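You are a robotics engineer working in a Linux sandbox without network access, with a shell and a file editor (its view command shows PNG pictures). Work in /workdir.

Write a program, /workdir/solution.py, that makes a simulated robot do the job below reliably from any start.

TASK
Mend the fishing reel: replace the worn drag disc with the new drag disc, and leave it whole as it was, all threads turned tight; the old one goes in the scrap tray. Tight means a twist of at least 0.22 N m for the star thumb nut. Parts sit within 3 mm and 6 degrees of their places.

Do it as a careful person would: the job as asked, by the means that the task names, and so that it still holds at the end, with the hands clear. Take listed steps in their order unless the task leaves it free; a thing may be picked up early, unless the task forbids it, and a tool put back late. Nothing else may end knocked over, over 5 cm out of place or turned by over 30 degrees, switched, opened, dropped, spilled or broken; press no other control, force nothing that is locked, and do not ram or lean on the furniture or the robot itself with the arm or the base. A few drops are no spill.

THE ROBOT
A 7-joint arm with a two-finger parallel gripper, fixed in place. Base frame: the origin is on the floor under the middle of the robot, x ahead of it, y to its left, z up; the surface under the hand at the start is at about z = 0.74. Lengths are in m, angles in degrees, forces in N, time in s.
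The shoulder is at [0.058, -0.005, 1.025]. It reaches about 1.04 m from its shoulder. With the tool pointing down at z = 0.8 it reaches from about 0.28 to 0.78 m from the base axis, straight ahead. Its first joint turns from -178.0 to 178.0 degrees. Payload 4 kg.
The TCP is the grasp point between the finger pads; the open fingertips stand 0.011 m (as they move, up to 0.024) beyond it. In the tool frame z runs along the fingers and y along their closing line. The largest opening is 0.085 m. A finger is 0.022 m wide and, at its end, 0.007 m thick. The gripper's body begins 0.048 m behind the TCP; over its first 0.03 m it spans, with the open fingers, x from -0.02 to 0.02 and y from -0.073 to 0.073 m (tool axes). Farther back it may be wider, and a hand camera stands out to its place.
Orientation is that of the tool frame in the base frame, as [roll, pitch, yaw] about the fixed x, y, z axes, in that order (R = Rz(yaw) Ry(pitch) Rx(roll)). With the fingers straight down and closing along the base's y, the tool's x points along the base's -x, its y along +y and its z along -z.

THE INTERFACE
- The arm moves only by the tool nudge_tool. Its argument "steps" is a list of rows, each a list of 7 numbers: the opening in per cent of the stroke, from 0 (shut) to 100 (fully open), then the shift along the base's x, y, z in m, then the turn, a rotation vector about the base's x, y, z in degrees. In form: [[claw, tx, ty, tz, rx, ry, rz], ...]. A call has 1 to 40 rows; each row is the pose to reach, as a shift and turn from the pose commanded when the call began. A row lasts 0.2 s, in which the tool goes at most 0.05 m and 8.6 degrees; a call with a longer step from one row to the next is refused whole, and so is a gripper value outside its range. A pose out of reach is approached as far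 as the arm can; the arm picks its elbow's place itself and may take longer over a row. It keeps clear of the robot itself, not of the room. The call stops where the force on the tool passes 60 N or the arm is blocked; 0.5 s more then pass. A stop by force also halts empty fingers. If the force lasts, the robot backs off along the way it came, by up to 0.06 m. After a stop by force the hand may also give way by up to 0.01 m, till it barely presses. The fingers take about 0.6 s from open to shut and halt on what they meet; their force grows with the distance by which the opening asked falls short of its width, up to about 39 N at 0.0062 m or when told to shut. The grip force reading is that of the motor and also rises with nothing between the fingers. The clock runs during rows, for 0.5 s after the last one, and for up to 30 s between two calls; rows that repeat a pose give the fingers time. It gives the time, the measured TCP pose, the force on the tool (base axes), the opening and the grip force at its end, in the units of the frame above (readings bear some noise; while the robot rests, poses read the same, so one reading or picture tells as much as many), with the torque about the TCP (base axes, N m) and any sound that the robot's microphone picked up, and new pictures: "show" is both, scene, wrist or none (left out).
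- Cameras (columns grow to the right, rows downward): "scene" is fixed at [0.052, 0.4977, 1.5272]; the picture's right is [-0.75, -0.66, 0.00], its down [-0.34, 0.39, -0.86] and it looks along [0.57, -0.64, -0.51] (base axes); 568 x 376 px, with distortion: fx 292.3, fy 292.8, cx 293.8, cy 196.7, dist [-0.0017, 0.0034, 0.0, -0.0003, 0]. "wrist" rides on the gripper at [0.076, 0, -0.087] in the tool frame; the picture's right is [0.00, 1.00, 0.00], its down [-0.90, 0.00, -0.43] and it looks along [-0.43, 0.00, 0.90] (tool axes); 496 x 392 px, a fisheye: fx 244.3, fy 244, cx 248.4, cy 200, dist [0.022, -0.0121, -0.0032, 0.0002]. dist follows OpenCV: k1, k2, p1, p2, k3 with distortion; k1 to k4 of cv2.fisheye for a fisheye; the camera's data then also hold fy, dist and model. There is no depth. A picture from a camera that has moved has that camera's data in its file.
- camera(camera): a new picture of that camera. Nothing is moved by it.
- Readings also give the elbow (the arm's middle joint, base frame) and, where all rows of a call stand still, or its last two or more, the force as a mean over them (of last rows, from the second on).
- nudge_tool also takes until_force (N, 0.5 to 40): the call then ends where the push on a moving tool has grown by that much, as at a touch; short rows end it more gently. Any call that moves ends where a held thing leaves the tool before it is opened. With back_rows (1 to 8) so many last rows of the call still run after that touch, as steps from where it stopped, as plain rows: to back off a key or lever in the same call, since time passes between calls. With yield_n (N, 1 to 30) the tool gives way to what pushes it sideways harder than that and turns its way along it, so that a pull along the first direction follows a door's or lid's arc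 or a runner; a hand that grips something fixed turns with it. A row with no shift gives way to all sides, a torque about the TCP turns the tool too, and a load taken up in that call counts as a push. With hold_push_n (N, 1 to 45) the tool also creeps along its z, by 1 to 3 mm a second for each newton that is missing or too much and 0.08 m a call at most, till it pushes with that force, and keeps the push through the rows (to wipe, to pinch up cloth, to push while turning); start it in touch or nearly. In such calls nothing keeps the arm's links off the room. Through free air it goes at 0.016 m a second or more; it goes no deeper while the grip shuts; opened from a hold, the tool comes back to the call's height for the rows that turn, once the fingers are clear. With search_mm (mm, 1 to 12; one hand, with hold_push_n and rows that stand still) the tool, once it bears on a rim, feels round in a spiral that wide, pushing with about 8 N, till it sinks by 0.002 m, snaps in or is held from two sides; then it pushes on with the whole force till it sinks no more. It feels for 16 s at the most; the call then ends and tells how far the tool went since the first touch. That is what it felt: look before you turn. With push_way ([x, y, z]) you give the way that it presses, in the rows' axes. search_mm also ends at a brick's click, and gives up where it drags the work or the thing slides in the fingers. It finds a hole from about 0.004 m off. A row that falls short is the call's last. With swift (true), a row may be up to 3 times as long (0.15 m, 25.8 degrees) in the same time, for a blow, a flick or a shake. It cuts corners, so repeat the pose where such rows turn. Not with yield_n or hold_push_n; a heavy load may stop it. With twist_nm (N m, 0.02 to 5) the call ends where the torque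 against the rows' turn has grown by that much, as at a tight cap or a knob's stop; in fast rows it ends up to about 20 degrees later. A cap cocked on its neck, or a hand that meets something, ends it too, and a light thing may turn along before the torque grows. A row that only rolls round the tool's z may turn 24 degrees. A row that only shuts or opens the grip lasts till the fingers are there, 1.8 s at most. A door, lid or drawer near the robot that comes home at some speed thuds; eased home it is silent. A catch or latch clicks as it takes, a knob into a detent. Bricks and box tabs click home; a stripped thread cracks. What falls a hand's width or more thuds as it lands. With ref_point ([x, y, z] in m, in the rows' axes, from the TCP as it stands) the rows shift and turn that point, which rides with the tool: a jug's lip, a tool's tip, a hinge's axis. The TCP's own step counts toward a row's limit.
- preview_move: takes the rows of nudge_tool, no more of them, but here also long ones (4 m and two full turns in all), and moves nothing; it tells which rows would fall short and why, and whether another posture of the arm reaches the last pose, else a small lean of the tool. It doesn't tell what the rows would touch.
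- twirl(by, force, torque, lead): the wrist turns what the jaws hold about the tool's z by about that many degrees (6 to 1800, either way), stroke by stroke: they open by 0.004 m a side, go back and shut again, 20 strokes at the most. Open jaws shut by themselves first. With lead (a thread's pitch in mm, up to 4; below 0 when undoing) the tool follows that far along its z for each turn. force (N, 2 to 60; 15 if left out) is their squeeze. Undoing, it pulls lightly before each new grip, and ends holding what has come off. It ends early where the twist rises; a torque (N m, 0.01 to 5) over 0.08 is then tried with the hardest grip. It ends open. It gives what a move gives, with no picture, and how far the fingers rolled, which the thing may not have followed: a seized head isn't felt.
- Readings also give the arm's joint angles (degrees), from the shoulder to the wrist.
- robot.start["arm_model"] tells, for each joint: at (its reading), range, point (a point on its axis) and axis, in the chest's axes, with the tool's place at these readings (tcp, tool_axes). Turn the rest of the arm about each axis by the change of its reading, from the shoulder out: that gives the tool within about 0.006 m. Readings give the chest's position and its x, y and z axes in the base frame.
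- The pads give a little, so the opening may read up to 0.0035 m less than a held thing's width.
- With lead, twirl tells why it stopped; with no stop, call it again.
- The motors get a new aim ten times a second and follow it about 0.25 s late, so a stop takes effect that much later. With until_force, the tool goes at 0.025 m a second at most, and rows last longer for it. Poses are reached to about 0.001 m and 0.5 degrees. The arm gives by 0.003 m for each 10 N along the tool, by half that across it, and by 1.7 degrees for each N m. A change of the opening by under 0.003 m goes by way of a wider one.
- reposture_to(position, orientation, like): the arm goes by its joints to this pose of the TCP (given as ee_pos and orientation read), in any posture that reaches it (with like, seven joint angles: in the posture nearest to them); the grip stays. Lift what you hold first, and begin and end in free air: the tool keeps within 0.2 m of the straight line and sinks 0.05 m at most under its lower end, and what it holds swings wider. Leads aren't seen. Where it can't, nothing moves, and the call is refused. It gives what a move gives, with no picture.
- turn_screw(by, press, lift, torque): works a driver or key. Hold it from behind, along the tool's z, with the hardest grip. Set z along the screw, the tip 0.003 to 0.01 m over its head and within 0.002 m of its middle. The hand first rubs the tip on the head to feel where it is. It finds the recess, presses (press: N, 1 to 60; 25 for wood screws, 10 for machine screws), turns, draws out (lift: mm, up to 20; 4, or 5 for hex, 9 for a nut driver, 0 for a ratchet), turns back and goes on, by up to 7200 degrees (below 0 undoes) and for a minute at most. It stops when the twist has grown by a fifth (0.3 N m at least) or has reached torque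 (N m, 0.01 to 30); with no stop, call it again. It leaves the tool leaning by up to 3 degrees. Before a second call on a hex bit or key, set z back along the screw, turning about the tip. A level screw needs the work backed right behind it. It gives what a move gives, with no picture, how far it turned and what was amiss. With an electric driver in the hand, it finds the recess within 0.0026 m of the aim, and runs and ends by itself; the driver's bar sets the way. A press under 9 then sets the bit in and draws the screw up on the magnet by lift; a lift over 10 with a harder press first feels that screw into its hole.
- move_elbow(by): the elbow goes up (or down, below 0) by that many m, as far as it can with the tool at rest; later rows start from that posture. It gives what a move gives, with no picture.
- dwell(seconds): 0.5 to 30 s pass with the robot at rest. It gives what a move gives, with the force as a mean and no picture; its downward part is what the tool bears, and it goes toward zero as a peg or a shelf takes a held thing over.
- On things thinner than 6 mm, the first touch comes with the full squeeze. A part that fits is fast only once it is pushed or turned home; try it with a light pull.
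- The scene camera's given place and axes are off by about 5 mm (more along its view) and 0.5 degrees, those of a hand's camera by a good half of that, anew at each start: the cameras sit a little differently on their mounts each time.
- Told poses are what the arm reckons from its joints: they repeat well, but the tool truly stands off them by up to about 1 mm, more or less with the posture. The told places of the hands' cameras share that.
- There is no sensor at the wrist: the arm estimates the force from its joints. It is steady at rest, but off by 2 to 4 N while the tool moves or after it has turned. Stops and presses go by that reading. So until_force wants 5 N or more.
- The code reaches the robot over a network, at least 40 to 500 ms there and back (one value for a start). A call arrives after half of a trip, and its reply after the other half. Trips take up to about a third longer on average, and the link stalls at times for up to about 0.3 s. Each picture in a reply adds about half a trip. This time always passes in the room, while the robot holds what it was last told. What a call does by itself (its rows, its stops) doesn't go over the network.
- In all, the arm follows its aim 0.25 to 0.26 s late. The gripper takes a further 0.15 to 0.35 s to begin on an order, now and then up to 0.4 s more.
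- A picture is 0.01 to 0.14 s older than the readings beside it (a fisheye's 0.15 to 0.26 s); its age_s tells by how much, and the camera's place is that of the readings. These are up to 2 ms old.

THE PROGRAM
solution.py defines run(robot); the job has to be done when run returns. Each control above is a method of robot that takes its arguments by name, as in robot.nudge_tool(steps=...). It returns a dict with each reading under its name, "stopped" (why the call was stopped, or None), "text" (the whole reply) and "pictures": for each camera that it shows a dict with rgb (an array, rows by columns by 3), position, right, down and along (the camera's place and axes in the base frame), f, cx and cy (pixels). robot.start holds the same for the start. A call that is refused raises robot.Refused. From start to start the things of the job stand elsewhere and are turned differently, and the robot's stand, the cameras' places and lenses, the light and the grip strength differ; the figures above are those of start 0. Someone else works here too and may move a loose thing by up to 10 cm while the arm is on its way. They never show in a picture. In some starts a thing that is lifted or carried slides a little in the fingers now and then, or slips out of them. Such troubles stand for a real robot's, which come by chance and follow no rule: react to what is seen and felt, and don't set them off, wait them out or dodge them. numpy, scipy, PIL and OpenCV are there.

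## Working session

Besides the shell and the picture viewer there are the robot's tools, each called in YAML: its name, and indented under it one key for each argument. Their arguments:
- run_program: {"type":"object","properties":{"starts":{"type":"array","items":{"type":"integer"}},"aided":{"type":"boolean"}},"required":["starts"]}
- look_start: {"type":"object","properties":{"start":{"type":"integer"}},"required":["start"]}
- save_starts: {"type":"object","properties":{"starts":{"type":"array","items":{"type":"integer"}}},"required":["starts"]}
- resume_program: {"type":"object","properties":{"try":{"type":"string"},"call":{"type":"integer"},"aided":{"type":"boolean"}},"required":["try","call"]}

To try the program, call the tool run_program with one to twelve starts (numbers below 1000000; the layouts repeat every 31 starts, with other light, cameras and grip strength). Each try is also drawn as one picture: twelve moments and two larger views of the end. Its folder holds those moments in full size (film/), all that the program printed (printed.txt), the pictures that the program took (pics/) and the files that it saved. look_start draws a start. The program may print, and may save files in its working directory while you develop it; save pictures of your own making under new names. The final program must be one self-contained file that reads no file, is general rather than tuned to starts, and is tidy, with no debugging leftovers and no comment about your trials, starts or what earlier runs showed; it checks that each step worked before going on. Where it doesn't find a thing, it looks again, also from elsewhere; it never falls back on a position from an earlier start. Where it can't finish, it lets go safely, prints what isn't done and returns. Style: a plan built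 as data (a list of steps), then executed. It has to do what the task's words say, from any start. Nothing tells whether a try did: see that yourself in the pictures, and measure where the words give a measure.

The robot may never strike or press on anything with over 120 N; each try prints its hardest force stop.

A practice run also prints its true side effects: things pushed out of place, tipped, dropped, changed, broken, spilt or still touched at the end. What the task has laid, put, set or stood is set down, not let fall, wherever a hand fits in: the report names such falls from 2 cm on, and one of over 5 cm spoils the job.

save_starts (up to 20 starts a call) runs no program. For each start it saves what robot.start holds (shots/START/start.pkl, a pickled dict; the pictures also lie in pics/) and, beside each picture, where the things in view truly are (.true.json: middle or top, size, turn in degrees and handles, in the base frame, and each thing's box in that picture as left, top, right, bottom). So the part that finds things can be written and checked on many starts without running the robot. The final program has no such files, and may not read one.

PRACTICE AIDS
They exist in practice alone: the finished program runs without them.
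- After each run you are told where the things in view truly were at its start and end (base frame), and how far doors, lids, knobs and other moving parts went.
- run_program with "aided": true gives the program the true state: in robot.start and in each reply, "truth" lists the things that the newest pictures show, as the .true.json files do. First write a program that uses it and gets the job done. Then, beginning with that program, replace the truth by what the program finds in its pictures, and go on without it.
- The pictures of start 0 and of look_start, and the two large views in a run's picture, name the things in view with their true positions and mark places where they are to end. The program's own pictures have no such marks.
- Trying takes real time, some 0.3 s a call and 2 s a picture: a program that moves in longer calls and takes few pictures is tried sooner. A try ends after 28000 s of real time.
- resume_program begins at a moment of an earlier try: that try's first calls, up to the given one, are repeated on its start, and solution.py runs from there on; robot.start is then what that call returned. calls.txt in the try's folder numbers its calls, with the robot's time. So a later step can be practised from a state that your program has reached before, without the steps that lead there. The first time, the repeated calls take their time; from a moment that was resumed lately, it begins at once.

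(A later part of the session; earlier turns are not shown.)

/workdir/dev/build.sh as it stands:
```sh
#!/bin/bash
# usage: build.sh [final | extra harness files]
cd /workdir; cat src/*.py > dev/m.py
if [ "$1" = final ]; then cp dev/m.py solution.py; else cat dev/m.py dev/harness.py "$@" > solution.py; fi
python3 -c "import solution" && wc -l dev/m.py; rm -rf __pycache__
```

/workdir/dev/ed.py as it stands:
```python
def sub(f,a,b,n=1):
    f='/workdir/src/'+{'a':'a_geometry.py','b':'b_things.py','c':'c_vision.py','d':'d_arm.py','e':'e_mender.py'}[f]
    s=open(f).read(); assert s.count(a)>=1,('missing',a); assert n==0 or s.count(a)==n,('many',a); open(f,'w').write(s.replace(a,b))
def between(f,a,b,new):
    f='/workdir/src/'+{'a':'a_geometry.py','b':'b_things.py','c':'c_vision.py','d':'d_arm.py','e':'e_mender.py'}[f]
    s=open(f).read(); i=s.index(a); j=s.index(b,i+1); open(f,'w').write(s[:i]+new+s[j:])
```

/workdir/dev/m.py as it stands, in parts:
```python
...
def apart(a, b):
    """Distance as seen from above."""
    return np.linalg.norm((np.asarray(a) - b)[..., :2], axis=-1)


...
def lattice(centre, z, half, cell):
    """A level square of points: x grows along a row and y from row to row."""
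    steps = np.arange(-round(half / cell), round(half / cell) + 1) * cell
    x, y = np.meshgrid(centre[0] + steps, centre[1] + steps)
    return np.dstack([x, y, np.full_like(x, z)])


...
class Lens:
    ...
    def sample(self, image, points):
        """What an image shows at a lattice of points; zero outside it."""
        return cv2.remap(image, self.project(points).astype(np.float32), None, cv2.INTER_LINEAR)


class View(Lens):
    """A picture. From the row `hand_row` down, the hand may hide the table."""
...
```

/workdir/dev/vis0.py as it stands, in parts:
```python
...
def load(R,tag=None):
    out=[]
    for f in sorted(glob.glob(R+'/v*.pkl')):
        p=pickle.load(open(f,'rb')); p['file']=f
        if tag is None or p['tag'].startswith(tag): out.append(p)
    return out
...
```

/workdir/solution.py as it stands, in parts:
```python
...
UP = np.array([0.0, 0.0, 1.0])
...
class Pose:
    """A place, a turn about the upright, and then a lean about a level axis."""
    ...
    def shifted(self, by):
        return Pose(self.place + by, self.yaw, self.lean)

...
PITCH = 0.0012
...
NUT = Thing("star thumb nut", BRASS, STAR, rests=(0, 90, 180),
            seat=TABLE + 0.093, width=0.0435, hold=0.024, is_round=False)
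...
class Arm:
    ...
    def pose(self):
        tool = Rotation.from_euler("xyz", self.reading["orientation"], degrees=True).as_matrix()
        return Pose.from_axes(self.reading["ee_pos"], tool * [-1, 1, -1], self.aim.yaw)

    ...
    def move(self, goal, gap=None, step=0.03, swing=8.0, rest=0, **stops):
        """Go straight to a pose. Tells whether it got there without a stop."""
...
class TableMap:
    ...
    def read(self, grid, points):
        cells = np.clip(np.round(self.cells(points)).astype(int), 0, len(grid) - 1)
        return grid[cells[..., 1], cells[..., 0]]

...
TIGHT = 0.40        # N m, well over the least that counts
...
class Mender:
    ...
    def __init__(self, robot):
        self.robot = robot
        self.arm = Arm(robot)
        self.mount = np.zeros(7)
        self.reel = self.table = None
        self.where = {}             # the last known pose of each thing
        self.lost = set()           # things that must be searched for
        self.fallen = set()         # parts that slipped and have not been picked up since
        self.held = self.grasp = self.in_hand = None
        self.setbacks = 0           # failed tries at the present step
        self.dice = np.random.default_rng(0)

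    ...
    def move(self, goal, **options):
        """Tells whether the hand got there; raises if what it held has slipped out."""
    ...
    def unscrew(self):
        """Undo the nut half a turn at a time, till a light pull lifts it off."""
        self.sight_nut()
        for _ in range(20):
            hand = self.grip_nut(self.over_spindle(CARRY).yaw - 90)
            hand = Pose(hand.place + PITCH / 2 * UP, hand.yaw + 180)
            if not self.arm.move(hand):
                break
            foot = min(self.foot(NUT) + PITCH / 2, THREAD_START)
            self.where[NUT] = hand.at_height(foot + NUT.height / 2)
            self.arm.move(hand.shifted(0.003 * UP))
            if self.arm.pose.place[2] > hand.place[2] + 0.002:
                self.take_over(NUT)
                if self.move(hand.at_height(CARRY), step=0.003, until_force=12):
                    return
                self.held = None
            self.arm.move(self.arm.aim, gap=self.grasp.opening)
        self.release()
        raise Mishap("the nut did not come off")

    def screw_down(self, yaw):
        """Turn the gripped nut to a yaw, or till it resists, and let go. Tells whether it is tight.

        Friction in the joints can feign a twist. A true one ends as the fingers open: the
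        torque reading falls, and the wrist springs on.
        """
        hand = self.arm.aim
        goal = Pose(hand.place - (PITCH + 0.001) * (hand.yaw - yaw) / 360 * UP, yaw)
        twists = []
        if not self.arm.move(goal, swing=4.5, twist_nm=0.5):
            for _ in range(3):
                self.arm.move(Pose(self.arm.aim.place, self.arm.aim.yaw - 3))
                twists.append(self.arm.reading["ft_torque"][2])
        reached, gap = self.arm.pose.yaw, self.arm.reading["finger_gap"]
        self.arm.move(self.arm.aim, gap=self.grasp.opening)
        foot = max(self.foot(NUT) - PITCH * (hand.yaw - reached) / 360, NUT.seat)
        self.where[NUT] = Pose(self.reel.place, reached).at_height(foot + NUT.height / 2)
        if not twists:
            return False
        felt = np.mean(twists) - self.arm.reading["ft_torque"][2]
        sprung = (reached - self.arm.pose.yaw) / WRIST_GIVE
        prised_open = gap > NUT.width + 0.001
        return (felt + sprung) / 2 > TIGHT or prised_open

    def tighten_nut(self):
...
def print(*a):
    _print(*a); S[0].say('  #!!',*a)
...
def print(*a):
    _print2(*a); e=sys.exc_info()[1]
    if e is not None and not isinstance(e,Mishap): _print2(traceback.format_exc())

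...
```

```bash
cd /workdir && cat > dev/p14.py <<'EOF'
from ed import *
sub('e','''            self.arm.move(hand.shifted(0.003 * UP))
            if self.arm.pose.place[2] > hand.place[2] + 0.002:
''','''            unpulled = self.arm.pose.place[2]
            self.arm.move(hand.shifted(0.003 * UP))
            if self.arm.pose.place[2] > unpulled + 0.0008:
''')
EOF
cd dev && python3 p14.py && cd .. && dev/build.sh final && awk 'length>100{print FILENAME": "FNR}' solution.py; cat > dev/unused.py <<'EOF'
import ast,re,collections
src=open('/workdir/solution.py').read(); t=ast.parse(src)
names=collections.Counter(re.findall(r'[A-Za-z_]\w*',src))
for n in ast.walk(t):
    if isinstance(n,(ast.FunctionDef,ast.ClassDef)) and names[n.name]<2: print('def',n.name)
    if isinstance(n,ast.Name) and isinstance(n.ctx,ast.Store) and names[n.id]<2: print('name',n.id)
    if isinstance(n,ast.alias) and names[n.asname or n.name]<2: print('import',n.name)
    if isinstance(n,ast.FunctionDef):
        st={x.id for x in ast.walk(n) if isinstance(x,ast.Name) and isinstance(x.ctx,ast.Store)}|{a.arg for a in n.args.args}
        ld={x.id for x in ast.walk(n) if isinstance(x,ast.Name) and isinstance(x.ctx,ast.Load)}
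        if st-ld-{'_','self'}: print('local',n.name,st-ld)
EOF
python3 dev/unused.py; tail -5 solution.py; cp solution.py dev/final_v1.py
```

```text
1563 dev/m.py
def run
        if not attempt(mender, *step):
            mender.give_up()
            print("Not done:", "; ".join(name for name, *_ in PLAN[index:]))
            return
    print("The reel is mended, and the worn disc lies in the scrap tray.")
```

run_program:
  starts: [1000,1001,1002,1003,1004,1005,1006,1007,1008,1009,1010,1011]

```text
start 1000: the program ran to its end; ended at 827 s after 411 calls; force stops 0; side effects: none; picture: runs/042_start1000/film.png
truly, at the start (base frame, m): reel spool middle [0.23, 0.61, 0.799], turned 0.0 degrees; new drag disc middle [0.217, 0.421, 0.744], turned -95.0 degrees; pressure plate middle [0.23, 0.61, 0.826], turned 0.0 degrees; star thumb nut middle [0.23, 0.61, 0.839], turned 0.0 degrees; spindle cap middle [0.23, 0.61, 0.856], turned 0.0 degrees; reel scrap top [0.448, 0.684, 0.744], turned -5.0 degrees; coil pin middle [-0.205, 0.565, 0.768], turned 0.0 degrees
truly, at the end (base frame, m): reel spool middle [0.23, 0.61, 0.799], turned 0.0 degrees; new drag disc middle [0.23, 0.609, 0.815], turned -89.0 degrees; pressure plate middle [0.231, 0.61, 0.826], turned 0.0 degrees; star thumb nut middle [0.23, 0.61, 0.839], turned -68.0 degrees; spindle cap middle [0.23, 0.61, 0.856], turned -25.0 degrees; worn drag disc middle [0.449, 0.687, 0.748], turned 0.0 degrees; reel scrap top [0.448, 0.684, 0.744], turned -5.0 degrees; scrap tray middle [0.448, 0.684, 0.751], turned -5.0 degrees; reel leaflet middle [0.345, 0.871, 0.873], turned 5.0 degrees
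The reel is mended, and the worn disc lies in the scrap tray.

start 1001: the program ran to its end; ended at 995 s after 402 calls; force stops 0; side effects: none; picture: runs/042_start1001/film.png
truly, at the start (base frame, m): reel spool middle [0.558, 0.375, 0.799], turned -45.0 degrees; new drag disc middle [0.452, 0.445, 0.744], turned 173.0 degrees; pressure plate middle [0.558, 0.375, 0.826], turned -45.0 degrees; star thumb nut middle [0.558, 0.375, 0.839], turned -45.0 degrees; spindle cap middle [0.558, 0.375, 0.856], turned -45.0 degrees; worn drag disc middle [0.558, 0.375, 0.815], turned -45.0 degrees; reel scrap top [0.712, 0.208, 0.744], turned -8.0 degrees; coil pin middle [0.219, 0.651, 0.768], turned -45.0 degrees; mosquito coil middle [0.275, 0.707, 0.778], turned -45.0 degrees; coil rest middle [0.251, 0.682, 0.761], turned -45.0 degrees
truly, at the end (base frame, m): reel spool middle [0.558, 0.375, 0.799], turned -45.0 degrees; new drag disc middle [0.558, 0.376, 0.815], turned -171.0 degrees; pressure plate middle [0.559, 0.375, 0.826], turned -45.0 degrees; star thumb nut middle [0.558, 0.375, 0.839], turned -105.0 degrees; spindle cap middle [0.558, 0.375, 0.856], turned -46.0 degrees; worn drag disc middle [0.712, 0.21, 0.748], turned -30.0 degrees; reel scrap top [0.712, 0.208, 0.744], turned -8.0 degrees; scrap tray middle [0.712, 0.208, 0.751], turned -8.0 degrees; reel leaflet middle [0.801, 0.445, 0.873], turned -39.0 degrees
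The reel is mended, and the worn disc lies in the scrap tray.

start 1002: the program ran to its end; ended at 810 s after 382 calls; force stops 0; side effects: none; picture: runs/042_start1002/film.png
truly, at the start (base frame, m): reel spool middle [0.56, -0.23, 0.799], turned -90.0 degrees; new drag disc middle [0.395, -0.3, 0.744], turned -51.0 degrees; pressure plate middle [0.56, -0.23, 0.826], turned -90.0 degrees; star thumb nut middle [0.56, -0.23, 0.839], turned -90.0 degrees; spindle cap middle [0.56, -0.23, 0.856], turned -90.0 degrees; worn drag disc middle [0.56, -0.23, 0.815], turned -90.0 degrees; reel scrap top [0.513, -0.417, 0.744], turned -87.0 degrees; scrap tray middle [0.513, -0.417, 0.751], turned -87.0 degrees
truly, at the end (base frame, m): reel spool middle [0.56, -0.23, 0.799], turned -90.0 degrees; new drag disc middle [0.559, -0.23, 0.815], turned -51.0 degrees; pressure plate middle [0.56, -0.23, 0.826], turned -85.0 degrees; star thumb nut middle [0.56, -0.23, 0.839], turned -165.0 degrees; spindle cap middle [0.56, -0.23, 0.856], turned -106.0 degrees; worn drag disc middle [0.515, -0.417, 0.748], turned -89.0 degrees; reel scrap top [0.513, -0.417, 0.744], turned -87.0 degrees; scrap tray middle [0.513, -0.417, 0.751], turned -87.0 degrees
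The reel is mended, and the worn disc lies in the scrap tray.

start 1003: the program ran to its end; ended at 879 s after 391 calls; force stops 0; side effects: none; picture: runs/042_start1003/film.png
truly, at the start (base frame, m): reel spool middle [0.18, 0.61, 0.799], turned 0.0 degrees; new drag disc middle [0.16, 0.524, 0.744], turned -57.0 degrees; pressure plate middle [0.18, 0.61, 0.826], turned 0.0 degrees; star thumb nut middle [0.18, 0.61, 0.839], turned 0.0 degrees; spindle cap middle [0.18, 0.61, 0.856], turned 0.0 degrees; worn drag disc middle [0.18, 0.61, 0.815], turned 0.0 degrees; reel scrap top [0.349, 0.48, 0.744], turned 13.0 degrees; scrap tray middle [0.349, 0.48, 0.751], turned 13.0 degrees
truly, at the end (base frame, m): reel spool middle [0.18, 0.61, 0.799], turned 0.0 degrees; new drag disc middle [0.18, 0.61, 0.815], turned 125.0 degrees; pressure plate middle [0.18, 0.611, 0.826], turned -5.0 degrees; star thumb nut middle [0.18, 0.61, 0.839], turned -64.0 degrees; spindle cap middle [0.18, 0.61, 0.856], turned 0.0 degrees; worn drag disc middle [0.349, 0.482, 0.748], turned 0.0 degrees; reel scrap top [0.349, 0.48, 0.744], turned 13.0 degrees; scrap tray middle [0.349, 0.48, 0.751], turned 13.0 degrees
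The reel is mended, and the worn disc lies in the scrap tray.

start 1004: the program ran to its end; ended at 875 s after 382 calls; force stops 0; side effects: none; picture: runs/042_start1004/film.png
truly, at the start (base frame, m): reel spool middle [0.61, -0.08, 0.799], turned -90.0 degrees; new drag disc middle [0.504, -0.025, 0.744], turned 15.0 degrees; pressure plate middle [0.61, -0.08, 0.826], turned -90.0 degrees; star thumb nut middle [0.61, -0.08, 0.839], turned -90.0 degrees; spindle cap middle [0.61, -0.08, 0.856], turned -90.0 degrees; worn drag disc middle [0.61, -0.08, 0.815], turned -90.0 degrees; reel scrap top [0.465, -0.199, 0.744], turned -105.0 degrees; scrap tray middle [0.465, -0.199, 0.751], turned -105.0 degrees
truly, at the end (base frame, m): reel spool middle [0.61, -0.08, 0.799], turned -90.0 degrees; new drag disc middle [0.611, -0.081, 0.815], turned 15.0 degrees; pressure plate middle [0.611, -0.081, 0.826], turned -90.0 degrees; star thumb nut middle [0.61, -0.08, 0.839], turned -44.0 degrees; spindle cap middle [0.61, -0.08, 0.856], turned -90.0 degrees; worn drag disc middle [0.466, -0.199, 0.748], turned -90.0 degrees; reel scrap top [0.465, -0.199, 0.744], turned -105.0 degrees; scrap tray middle [0.465, -0.199, 0.751], turned -105.0 degrees
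The reel is mended, and the worn disc lies in the scrap tray.

start 1005: the program ran to its end; ended at 898 s after 440 calls; force stops 0; side effects: none; picture: runs/042_start1005/film.png
truly, at the start (base frame, m): reel spool middle [0.56, -0.03, 0.799], turned -90.0 degrees; new drag disc middle [0.581, 0.135, 0.744], turned 148.0 degrees; pressure plate middle [0.56, -0.03, 0.826], turned -90.0 degrees; star thumb nut middle [0.56, -0.03, 0.839], turned -90.0 degrees; spindle cap middle [0.56, -0.03, 0.856], turned -90.0 degrees; worn drag disc middle [0.56, -0.03, 0.815], turned -90.0 degrees; reel scrap top [0.456, -0.239, 0.744], turned -72.0 degrees; scrap tray middle [0.456, -0.239, 0.751], turned -72.0 degrees
truly, at the end (base frame, m): reel spool middle [0.56, -0.03, 0.799], turned -90.0 degrees; new drag disc middle [0.561, -0.03, 0.815], turned 145.0 degrees; pressure plate middle [0.559, -0.03, 0.826], turned -90.0 degrees; star thumb nut middle [0.56, -0.03, 0.839], turned -151.0 degrees; spindle cap middle [0.56, -0.03, 0.856], turned -90.0 degrees; worn drag disc middle [0.458, -0.238, 0.748], turned -90.0 degrees; reel scrap top [0.456, -0.239, 0.744], turned -72.0 degrees; scrap tray middle [0.456, -0.239, 0.751], turned -72.0 degrees
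Trouble in the step 'put the star thumb nut back and turn it tight': the fingers missed the star thumb nut
The reel is mended, and the worn disc lies in the scrap tray.

start 1006: the program ran to its end; ended at 904 s after 387 calls; force stops 0; side effects: none; picture: runs/042_start1006/film.png
truly, at the start (base frame, m): reel spool middle [0.558, 0.375, 0.799], turned -45.0 degrees; new drag disc middle [0.376, 0.468, 0.744], turned 4.0 degrees; pressure plate middle [0.558, 0.375, 0.826], turned -45.0 degrees; star thumb nut middle [0.558, 0.375, 0.839], turned -45.0 degrees; spindle cap middle [0.558, 0.375, 0.856], turned -45.0 degrees; worn drag disc middle [0.558, 0.375, 0.815], turned -45.0 degrees; reel scrap top [0.574, 0.175, 0.744], turned -71.0 degrees; scrap tray middle [0.574, 0.175, 0.751], turned -71.0 degrees
truly, at the end (base frame, m): reel spool middle [0.558, 0.375, 0.799], turned -46.0 degrees; new drag disc middle [0.559, 0.374, 0.815], turned 9.0 degrees; pressure plate middle [0.559, 0.375, 0.826], turned -45.0 degrees; star thumb nut middle [0.558, 0.375, 0.839], turned -114.0 degrees; spindle cap middle [0.558, 0.375, 0.856], turned -46.0 degrees; worn drag disc middle [0.576, 0.176, 0.748], turned -44.0 degrees; reel scrap top [0.574, 0.175, 0.744], turned -71.0 degrees; scrap tray middle [0.574, 0.175, 0.751], turned -71.0 degrees
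The reel is mended, and the worn disc lies in the scrap tray.

start 1007: the program ran to its end; ended at 798 s after 379 calls; force stops 0; side effects: none; picture: runs/042_start1007/film.png
truly, at the start (base frame, m): reel spool middle [0.558, 0.375, 0.799], turned -45.0 degrees; new drag disc middle [0.421, 0.343, 0.744], turned -28.0 degrees; pressure plate middle [0.558, 0.375, 0.826], turned -45.0 degrees; star thumb nut middle [0.558, 0.375, 0.839], turned -45.0 degrees; spindle cap middle [0.558, 0.375, 0.856], turned -45.0 degrees; reel scrap top [0.533, 0.204, 0.744], turned -82.0 degrees
truly, at the end (base frame, m): reel spool middle [0.558, 0.375, 0.799], turned -45.0 degrees; new drag disc middle [0.559, 0.376, 0.815], turned -27.0 degrees; pressure plate middle [0.559, 0.376, 0.826], turned -46.0 degrees; star thumb nut middle [0.558, 0.375, 0.839], turned -115.0 degrees; spindle cap middle [0.558, 0.375, 0.856], turned -45.0 degrees; worn drag disc middle [0.535, 0.205, 0.748], turned -60.0 degrees; reel scrap top [0.533, 0.204, 0.744], turned -82.0 degrees; scrap tray middle [0.533, 0.204, 0.751], turned -82.0 degrees
The reel is mended, and the worn disc lies in the scrap tray.

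start 1008: the program ran to its end; ended at 930 s after 451 calls; force stops 0; side effects: none; picture: runs/042_start1008/film.png
truly, at the start (base frame, m): reel spool middle [0.523, 0.41, 0.799], turned -45.0 degrees; new drag disc middle [0.461, 0.546, 0.744], turned -34.0 degrees; pressure plate middle [0.523, 0.41, 0.826], turned -45.0 degrees; star thumb nut middle [0.523, 0.41, 0.839], turned -45.0 degrees; spindle cap middle [0.523, 0.41, 0.856], turned -45.0 degrees; worn drag disc middle [0.523, 0.41, 0.815], turned -45.0 degrees; reel scrap top [0.505, 0.225, 0.744], turned -28.0 degrees; scrap tray middle [0.505, 0.225, 0.751], turned -28.0 degrees
truly, at the end (base frame, m): reel spool middle [0.523, 0.41, 0.799], turned -45.0 degrees; new drag disc middle [0.524, 0.41, 0.815], turned -39.0 degrees; pressure plate middle [0.523, 0.41, 0.826], turned -45.0 degrees; star thumb nut middle [0.523, 0.41, 0.839], turned -121.0 degrees; spindle cap middle [0.523, 0.41, 0.856], turned -45.0 degrees; worn drag disc middle [0.507, 0.226, 0.748], turned -45.0 degrees; reel scrap top [0.505, 0.225, 0.744], turned -28.0 degrees; scrap tray middle [0.505, 0.225, 0.751], turned -28.0 degrees
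Trouble in the step 'put the new drag disc on': the fingers missed the new drag disc
The reel is mended, and the worn disc lies in the scrap tray.

start 1009: the program ran to its end; ended at 951 s after 406 calls; force stops 0; side effects: none; picture: runs/042_start1009/film.png
truly, at the start (base frame, m): reel spool middle [0.71, -0.13, 0.799], turned -90.0 degrees; new drag disc middle [0.637, 0.0, 0.744], turned -151.0 degrees; pressure plate middle [0.71, -0.13, 0.826], turned -90.0 degrees; star thumb nut middle [0.71, -0.13, 0.839], turned -90.0 degrees; spindle cap middle [0.71, -0.13, 0.856], turned -90.0 degrees; worn drag disc middle [0.71, -0.13, 0.815], turned -90.0 degrees; reel scrap top [0.577, -0.201, 0.744], turned -66.0 degrees
truly, at the end (base frame, m): reel spool middle [0.71, -0.13, 0.799], turned -90.0 degrees; new drag disc middle [0.71, -0.13, 0.815], turned -151.0 degrees; pressure plate middle [0.71, -0.13, 0.826], turned -89.0 degrees; star thumb nut middle [0.71, -0.13, 0.839], turned -156.0 degrees; spindle cap middle [0.71, -0.13, 0.856], turned -90.0 degrees; worn drag disc middle [0.578, -0.2, 0.748], turned -90.0 degrees; reel scrap top [0.577, -0.201, 0.744], turned -66.0 degrees; scrap tray middle [0.577, -0.201, 0.751], turned -66.0 degrees
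Trouble in the step 'put the star thumb nut back and turn it tight': the fingers missed the star thumb nut
The reel is mended, and the worn disc lies in the scrap tray.

start 1010: the program ran to its end; ended at 933 s after 468 calls; force stops 0; side effects: none; picture: runs/042_start1010/film.png
truly, at the start (base frame, m): reel spool middle [0.56, -0.13, 0.799], turned -90.0 degrees; new drag disc middle [0.635, -0.019, 0.744], turned 33.0 degrees; pressure plate middle [0.56, -0.13, 0.826], turned -90.0 degrees; star thumb nut middle [0.56, -0.13, 0.839], turned -90.0 degrees; spindle cap middle [0.56, -0.13, 0.856], turned -90.0 degrees; worn drag disc middle [0.56, -0.13, 0.815], turned -90.0 degrees; reel scrap top [0.487, -0.291, 0.744], turned -118.0 degrees; coil pin middle [0.515, 0.305, 0.768], turned -90.0 degrees
truly, at the end (base frame, m): reel spool middle [0.56, -0.13, 0.799], turned -90.0 degrees; new drag disc middle [0.561, -0.13, 0.815], turned -30.0 degrees; pressure plate middle [0.56, -0.13, 0.826], turned -90.0 degrees; star thumb nut middle [0.56, -0.13, 0.839], turned -39.0 degrees; spindle cap middle [0.56, -0.13, 0.856], turned -91.0 degrees; worn drag disc middle [0.489, -0.292, 0.748], turned -90.0 degrees; reel scrap top [0.487, -0.291, 0.744], turned -118.0 degrees; scrap tray middle [0.487, -0.291, 0.751], turned -118.0 degrees
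Trouble in the step 'put the star thumb nut back and turn it tight': the star thumb nut slipped out of the fingers
Trouble in the step 'put the star thumb nut back and turn it tight': the star thumb nut slipped out of the fingers
Trouble in the step 'put the star thumb nut back and turn it tight': the fingers missed the star thumb nut
The reel is mended, and the worn disc lies in the scrap tray.

start 1011: the program ran to its end; ended at 1013 s after 484 calls; force stops 0; side effects: none; picture: runs/042_start1011/film.png
truly, at the start (base frame, m): reel spool middle [0.559, 0.375, 0.799], turned -45.0 degrees; new drag disc middle [0.456, 0.52, 0.744], turned -16.0 degrees; pressure plate middle [0.559, 0.375, 0.826], turned -45.0 degrees; star thumb nut middle [0.559, 0.375, 0.839], turned -45.0 degrees; spindle cap middle [0.559, 0.375, 0.856], turned -45.0 degrees; worn drag disc middle [0.559, 0.375, 0.815], turned -45.0 degrees; reel scrap top [0.667, 0.164, 0.744], turned -55.0 degrees
truly, at the end (base frame, m): reel spool middle [0.559, 0.375, 0.799], turned -45.0 degrees; new drag disc middle [0.559, 0.375, 0.815], turned -18.0 degrees; pressure plate middle [0.559, 0.375, 0.826], turned -45.0 degrees; star thumb nut middle [0.559, 0.375, 0.839], turned -114.0 degrees; spindle cap middle [0.559, 0.375, 0.856], turned -45.0 degrees; worn drag disc middle [0.669, 0.165, 0.748], turned -72.0 degrees; reel scrap top [0.667, 0.164, 0.744], turned -55.0 degrees; scrap tray middle [0.667, 0.164, 0.751], turned -55.0 degrees
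Trouble in the step 'put the new drag disc on': the fingers missed the new drag disc
Trouble in the step 'put the star thumb nut back and turn it tight': the star thumb nut slipped out of the fingers
The reel is mended, and the worn disc lies in the scrap tray.
```

View /workdir/runs/042_start1010/film.png

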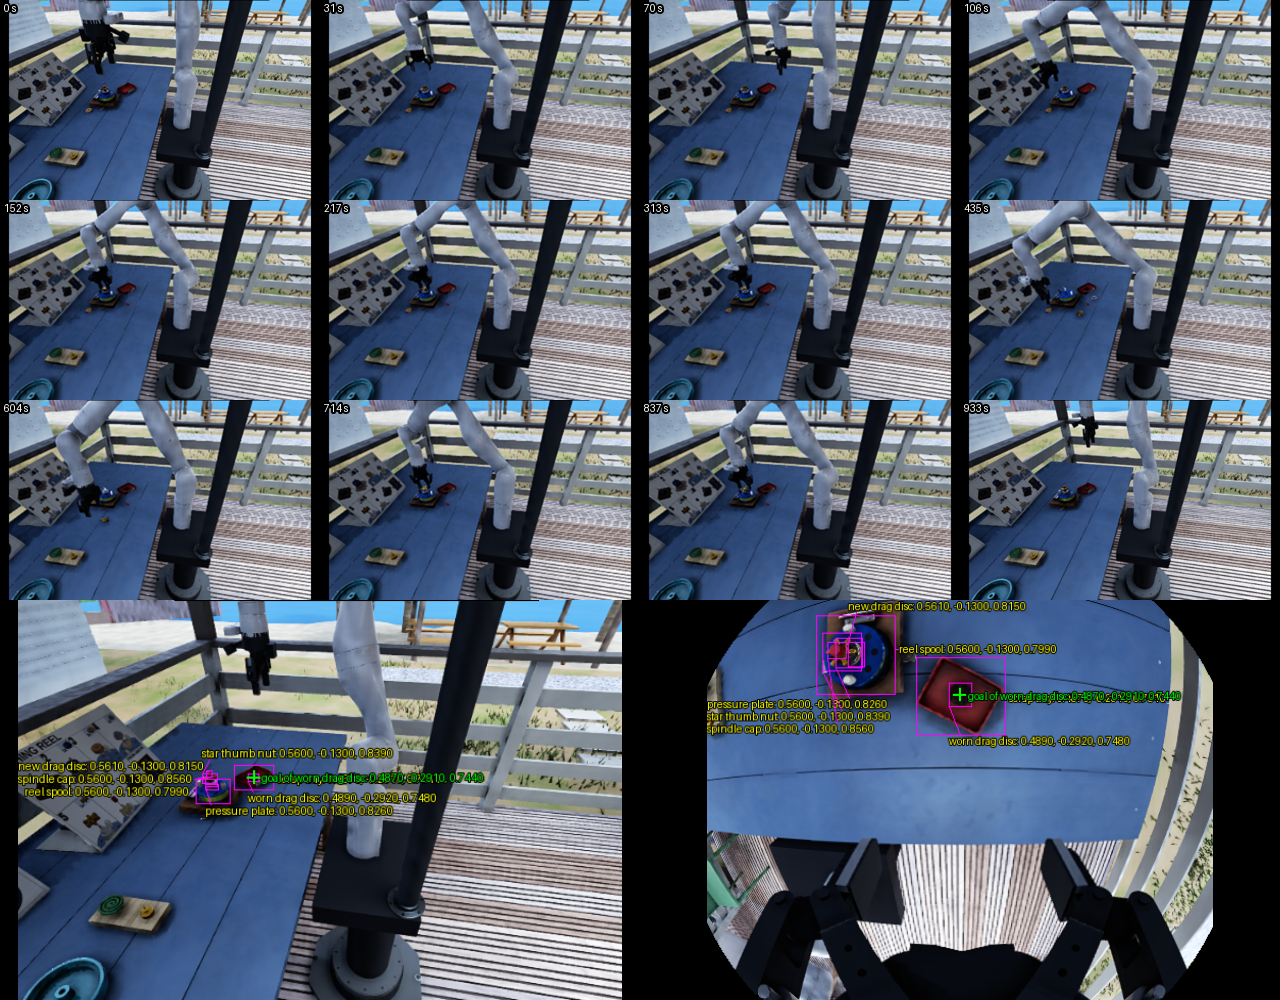

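```bash
cd /workdir; ls runs/042_start1010 runs/042_start1010/film; head -5 runs/042_start1010/calls.txt; grep -n -i "twist" runs/042_start1010/calls.txt | tail -3 | cut -c1-400; tail -30 runs/042_start1010/calls.txt | cut -c1-250
```

```text
runs/042_start1010:
calls.txt
film
film.png
pics
printed.txt
solution.py

runs/042_start1010/film:
00_0s.png
01_31s.png
02_70s.png
03_106s.png
04_152s.png
05_217s.png
06_313s.png
07_435s.png
08_604s.png
09_714s.png
10_837s.png
11_933s.png
1 0.1 s camera
2 5.2 s nudge_tool
3 6.6 s nudge_tool
4 6.8 s camera
5 10.7 s nudge_tool
439 887.7 s camera
440 891.0 s nudge_tool
441 891.2 s camera
442 893.1 s nudge_tool
443 894.7 s nudge_tool
444 894.9 s camera
445 896.6 s nudge_tool
446 898.6 s nudge_tool
447 900.2 s nudge_tool
448 902.2 s nudge_tool
449 904.0 s nudge_tool
450 905.7 s nudge_tool
451 905.8 s camera
452 907.5 s nudge_tool
453 908.5 s nudge_tool
454 912.4 s nudge_tool
455 914.8 s nudge_tool
456 916.0 s nudge_tool
457 917.0 s nudge_tool
458 918.5 s nudge_tool
459 918.6 s camera
460 920.3 s nudge_tool
461 924.5 s nudge_tool
462 925.7 s nudge_tool
463 927.0 s nudge_tool
464 927.1 s camera
465 930.0 s nudge_tool
466 930.1 s camera
467 930.5 s camera
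468 932.7 s nudge_tool
```

```bash
cd /workdir && cat > dev/t50.py <<'EOF'
import glob,pickle,numpy as np,cv2
from m import *
tiles={0:[],180:[]}
for run in ('040_start27','041_start125','041_start5','041_start123'):
    got={0:0,180:0}
    for f in sorted(glob.glob(f'runs/{run}/v*.pkl')):
        d=pickle.load(open(f,'rb'))
        if d.get('model')!='fisheye': continue
        t=[t for t in d['truth'] or [] if t['name']=='new drag disc']
        if not t or t[0]['tilt'] not in (0,180): continue
        t=t[0]; c=np.array([*t['centre'][:2],t['foot_top_z'][1]])
        v=View(d,d['mount'],200)
        if apart(v.eye,c)>0.03 or v.eye[2]>0.99 or c[2]>0.76 or got[t['tilt']]>=1: continue
        got[t['tilt']]+=1
        tiles[t['tilt']].append(v.sample(v.rgb,lattice(c,c[2],0.025,0.0002)))
n=min(map(len,tiles.values())); print({k:len(v) for k,v in tiles.items()})
cv2.imwrite('dev/faces.png',np.vstack([np.hstack(tiles[k][:n]) for k in tiles])[...,::-1])
EOF
python3 dev/t50.py
```

```text
{0: 4, 180: 3}[ WARN:0@6.810] global loadsave.cpp:1063 imwrite_ Unsupported depth image for selected encoder is fallbacked to CV_8U.
```

View /workdir/dev/faces.png

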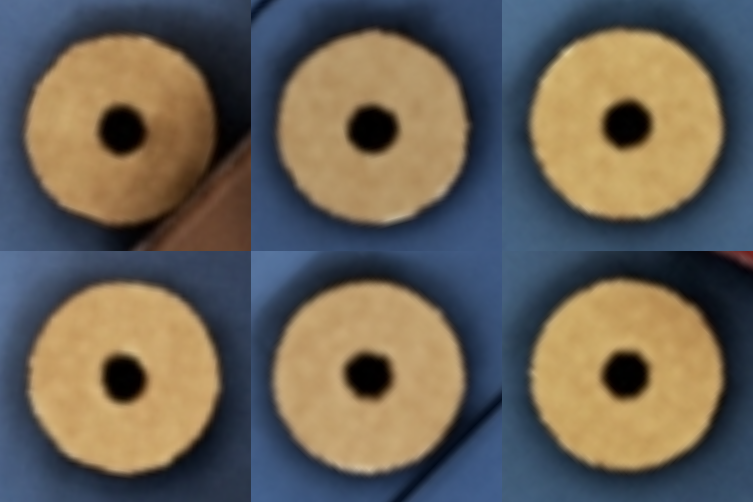

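```bash
cd /workdir && cat > dev/p15.py <<'EOF'
from ed import *
sub('e','''        hand = self.arm.aim
        goal = Pose(hand.place - (PITCH''','''        hand, gripped_at = self.arm.aim, self.arm.reading["finger_gap"]
        goal = Pose(hand.place - (PITCH''')
sub('e','''        prised_open = gap > NUT.width + 0.001
        return (felt + sprung) / 2 > TIGHT or prised_open
''','''        prised_open = gap > max(gripped_at, NUT.width) + 0.001
        self.twist = (felt + sprung) / 2
        return self.twist > TIGHT or prised_open
''')
sub('e','''        self.setbacks = 0           # failed''','''        self.twist = 0.0            # N m, what the nut last withstood
        self.setbacks = 0           # failed''')
sub('e','''    print("The reel is mended, and the worn disc lies in the scrap tray.")''','''    print(f"The reel is mended, with its nut tight at about {mender.twist:.2f} N m,",
          "and the worn disc lies in the scrap tray.")''')
EOF
cd dev && python3 p15.py && cd .. && dev/build.sh final && awk 'length>100{print FILENAME": "FNR}' solution.py; python3 dev/unused.py; grep -n "#" solution.py | cut -c1-130; cp solution.py dev/final_v2.py
```

```text
1566 dev/m.py
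def run
17:TABLE = 0.74        # height of the table top
18:CARRY = 0.895       # TCP height at which a held part clears the reel
19:OVERHEAD = 1.08     # TCP height at which the hand clears all on the table
27:# ---------------------------------------------------------------- geometry
117:# -------------------------------------------------------------- the things
119:# A colour is a range of log(red / green), of log(green / blue) and of
120:# log(green), each counted from the value that the table has in that picture.
130:# The fixed parts of the reel, from the table under its spindle, with x toward
131:# the line guide.
151:THREAD_START = TABLE + 0.100    # the nut's foot before it has caught the thread
160:    solids: tuple               # convex pieces, about the middle of the thing
161:    rests: tuple = (0,)         # the tilts, as far as they differ, at which it can lie
162:    seat: float = 0.0           # height of its foot in the whole reel
163:    width: float = 0.0          # between the fingers
164:    hold: float = 0.0           # height of the TCP over its foot when it is held
215:# ------------------------------------------------------------------ vision
257:        # An overexposed channel is in truth brighter than it reads, so a tone has two bounds.
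471:# ------------------------------------------------------------ arm and hand
473:# A pose of the hand has its z toward the wrist and its x away from the camera.
478:REACH = (0.29, 0.715)           # of the wrist from the shoulder
479:WRIST_BEND = 114.0              # the most, between forearm and fingers
480:LEAN_RANGE = (-40.0, 70.0)      # of a hand at the table: camera down, camera up
481:PITCHES = (*range(-160, -19, 10), *range(20, 161, 10))      # of a hand against a part's axis
627:# --------------------------------------------------------------- the table
702:    hand: Pose          # where the hand closes
703:    width: float        # what the fingers should then read
704:    opening: float      # their gap before and after
705:    pitch: float = 0.0  # of the hand against the part's axis
706:    square: bool = True  # the part is held as it must be to go on the spindle
735:# -------------------------------------------------------------- the skills
737:MARGINS = ((0.012, 0), (0.006, 6), (0.003, 14), (0.0, 50))     # beside the hand, with costs
738:SLACKS = ((0.016, 0), (0.008, 10))                             # of the open fingers, with costs
739:FEELING = ((0, 0), (1.8, 0), (-1.8, 0), (0, 1.5), (0, -1.5), (3.6, 0), (-3.6, 0))   # mm
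740:LOOKOUTS = block((-0.22, 0.0, 0.15), (0.0, -0.36, 0.36), (0.12,))      # in the reel's frame
741:TOUCH = 5.0         # N
742:NUDGE = 8.0         # N, more than a part needs to slide along the spindle
743:PRESS = 16.0        # N, to snap the cap home
744:TIGHT = 0.40        # N m, well over the least that counts
745:WRIST_GIVE = 1.7    # degrees for each N m
746:PLAIN = 1.12        # the contrast of a part that stands out beyond doubt
747:FAINT = 0.70        # the least contrast of a part among like colours
748:BORE_DOUBT = 0.40   # the darkness of an end of the cap that may or may not be its bore
759:        self.where = {}             # the last known pose of each thing
760:        self.lost = set()           # things that must be searched for
761:        self.fallen = set()         # parts that slipped and have not been picked up since
763:        self.twist = 0.0            # N m, what the nut last withstood
764:        self.setbacks = 0           # failed tries at the present step
767:    # ---- what is believed
797:    # ---- moving
872:    # ---- looking
1013:            foot = thing.foot(pose) - 0.003     # blur makes a thing look larger, and so nearer
1091:    # ---- gripping and setting down
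1213:        on_its_side = part is CAP and abs(grasp.pitch) > 100      # from a slant it would fall back
1277:    # ---- the nut
1363:    # ---- the other steps
1525:# ---------------------------------------------------------------- the plan
```

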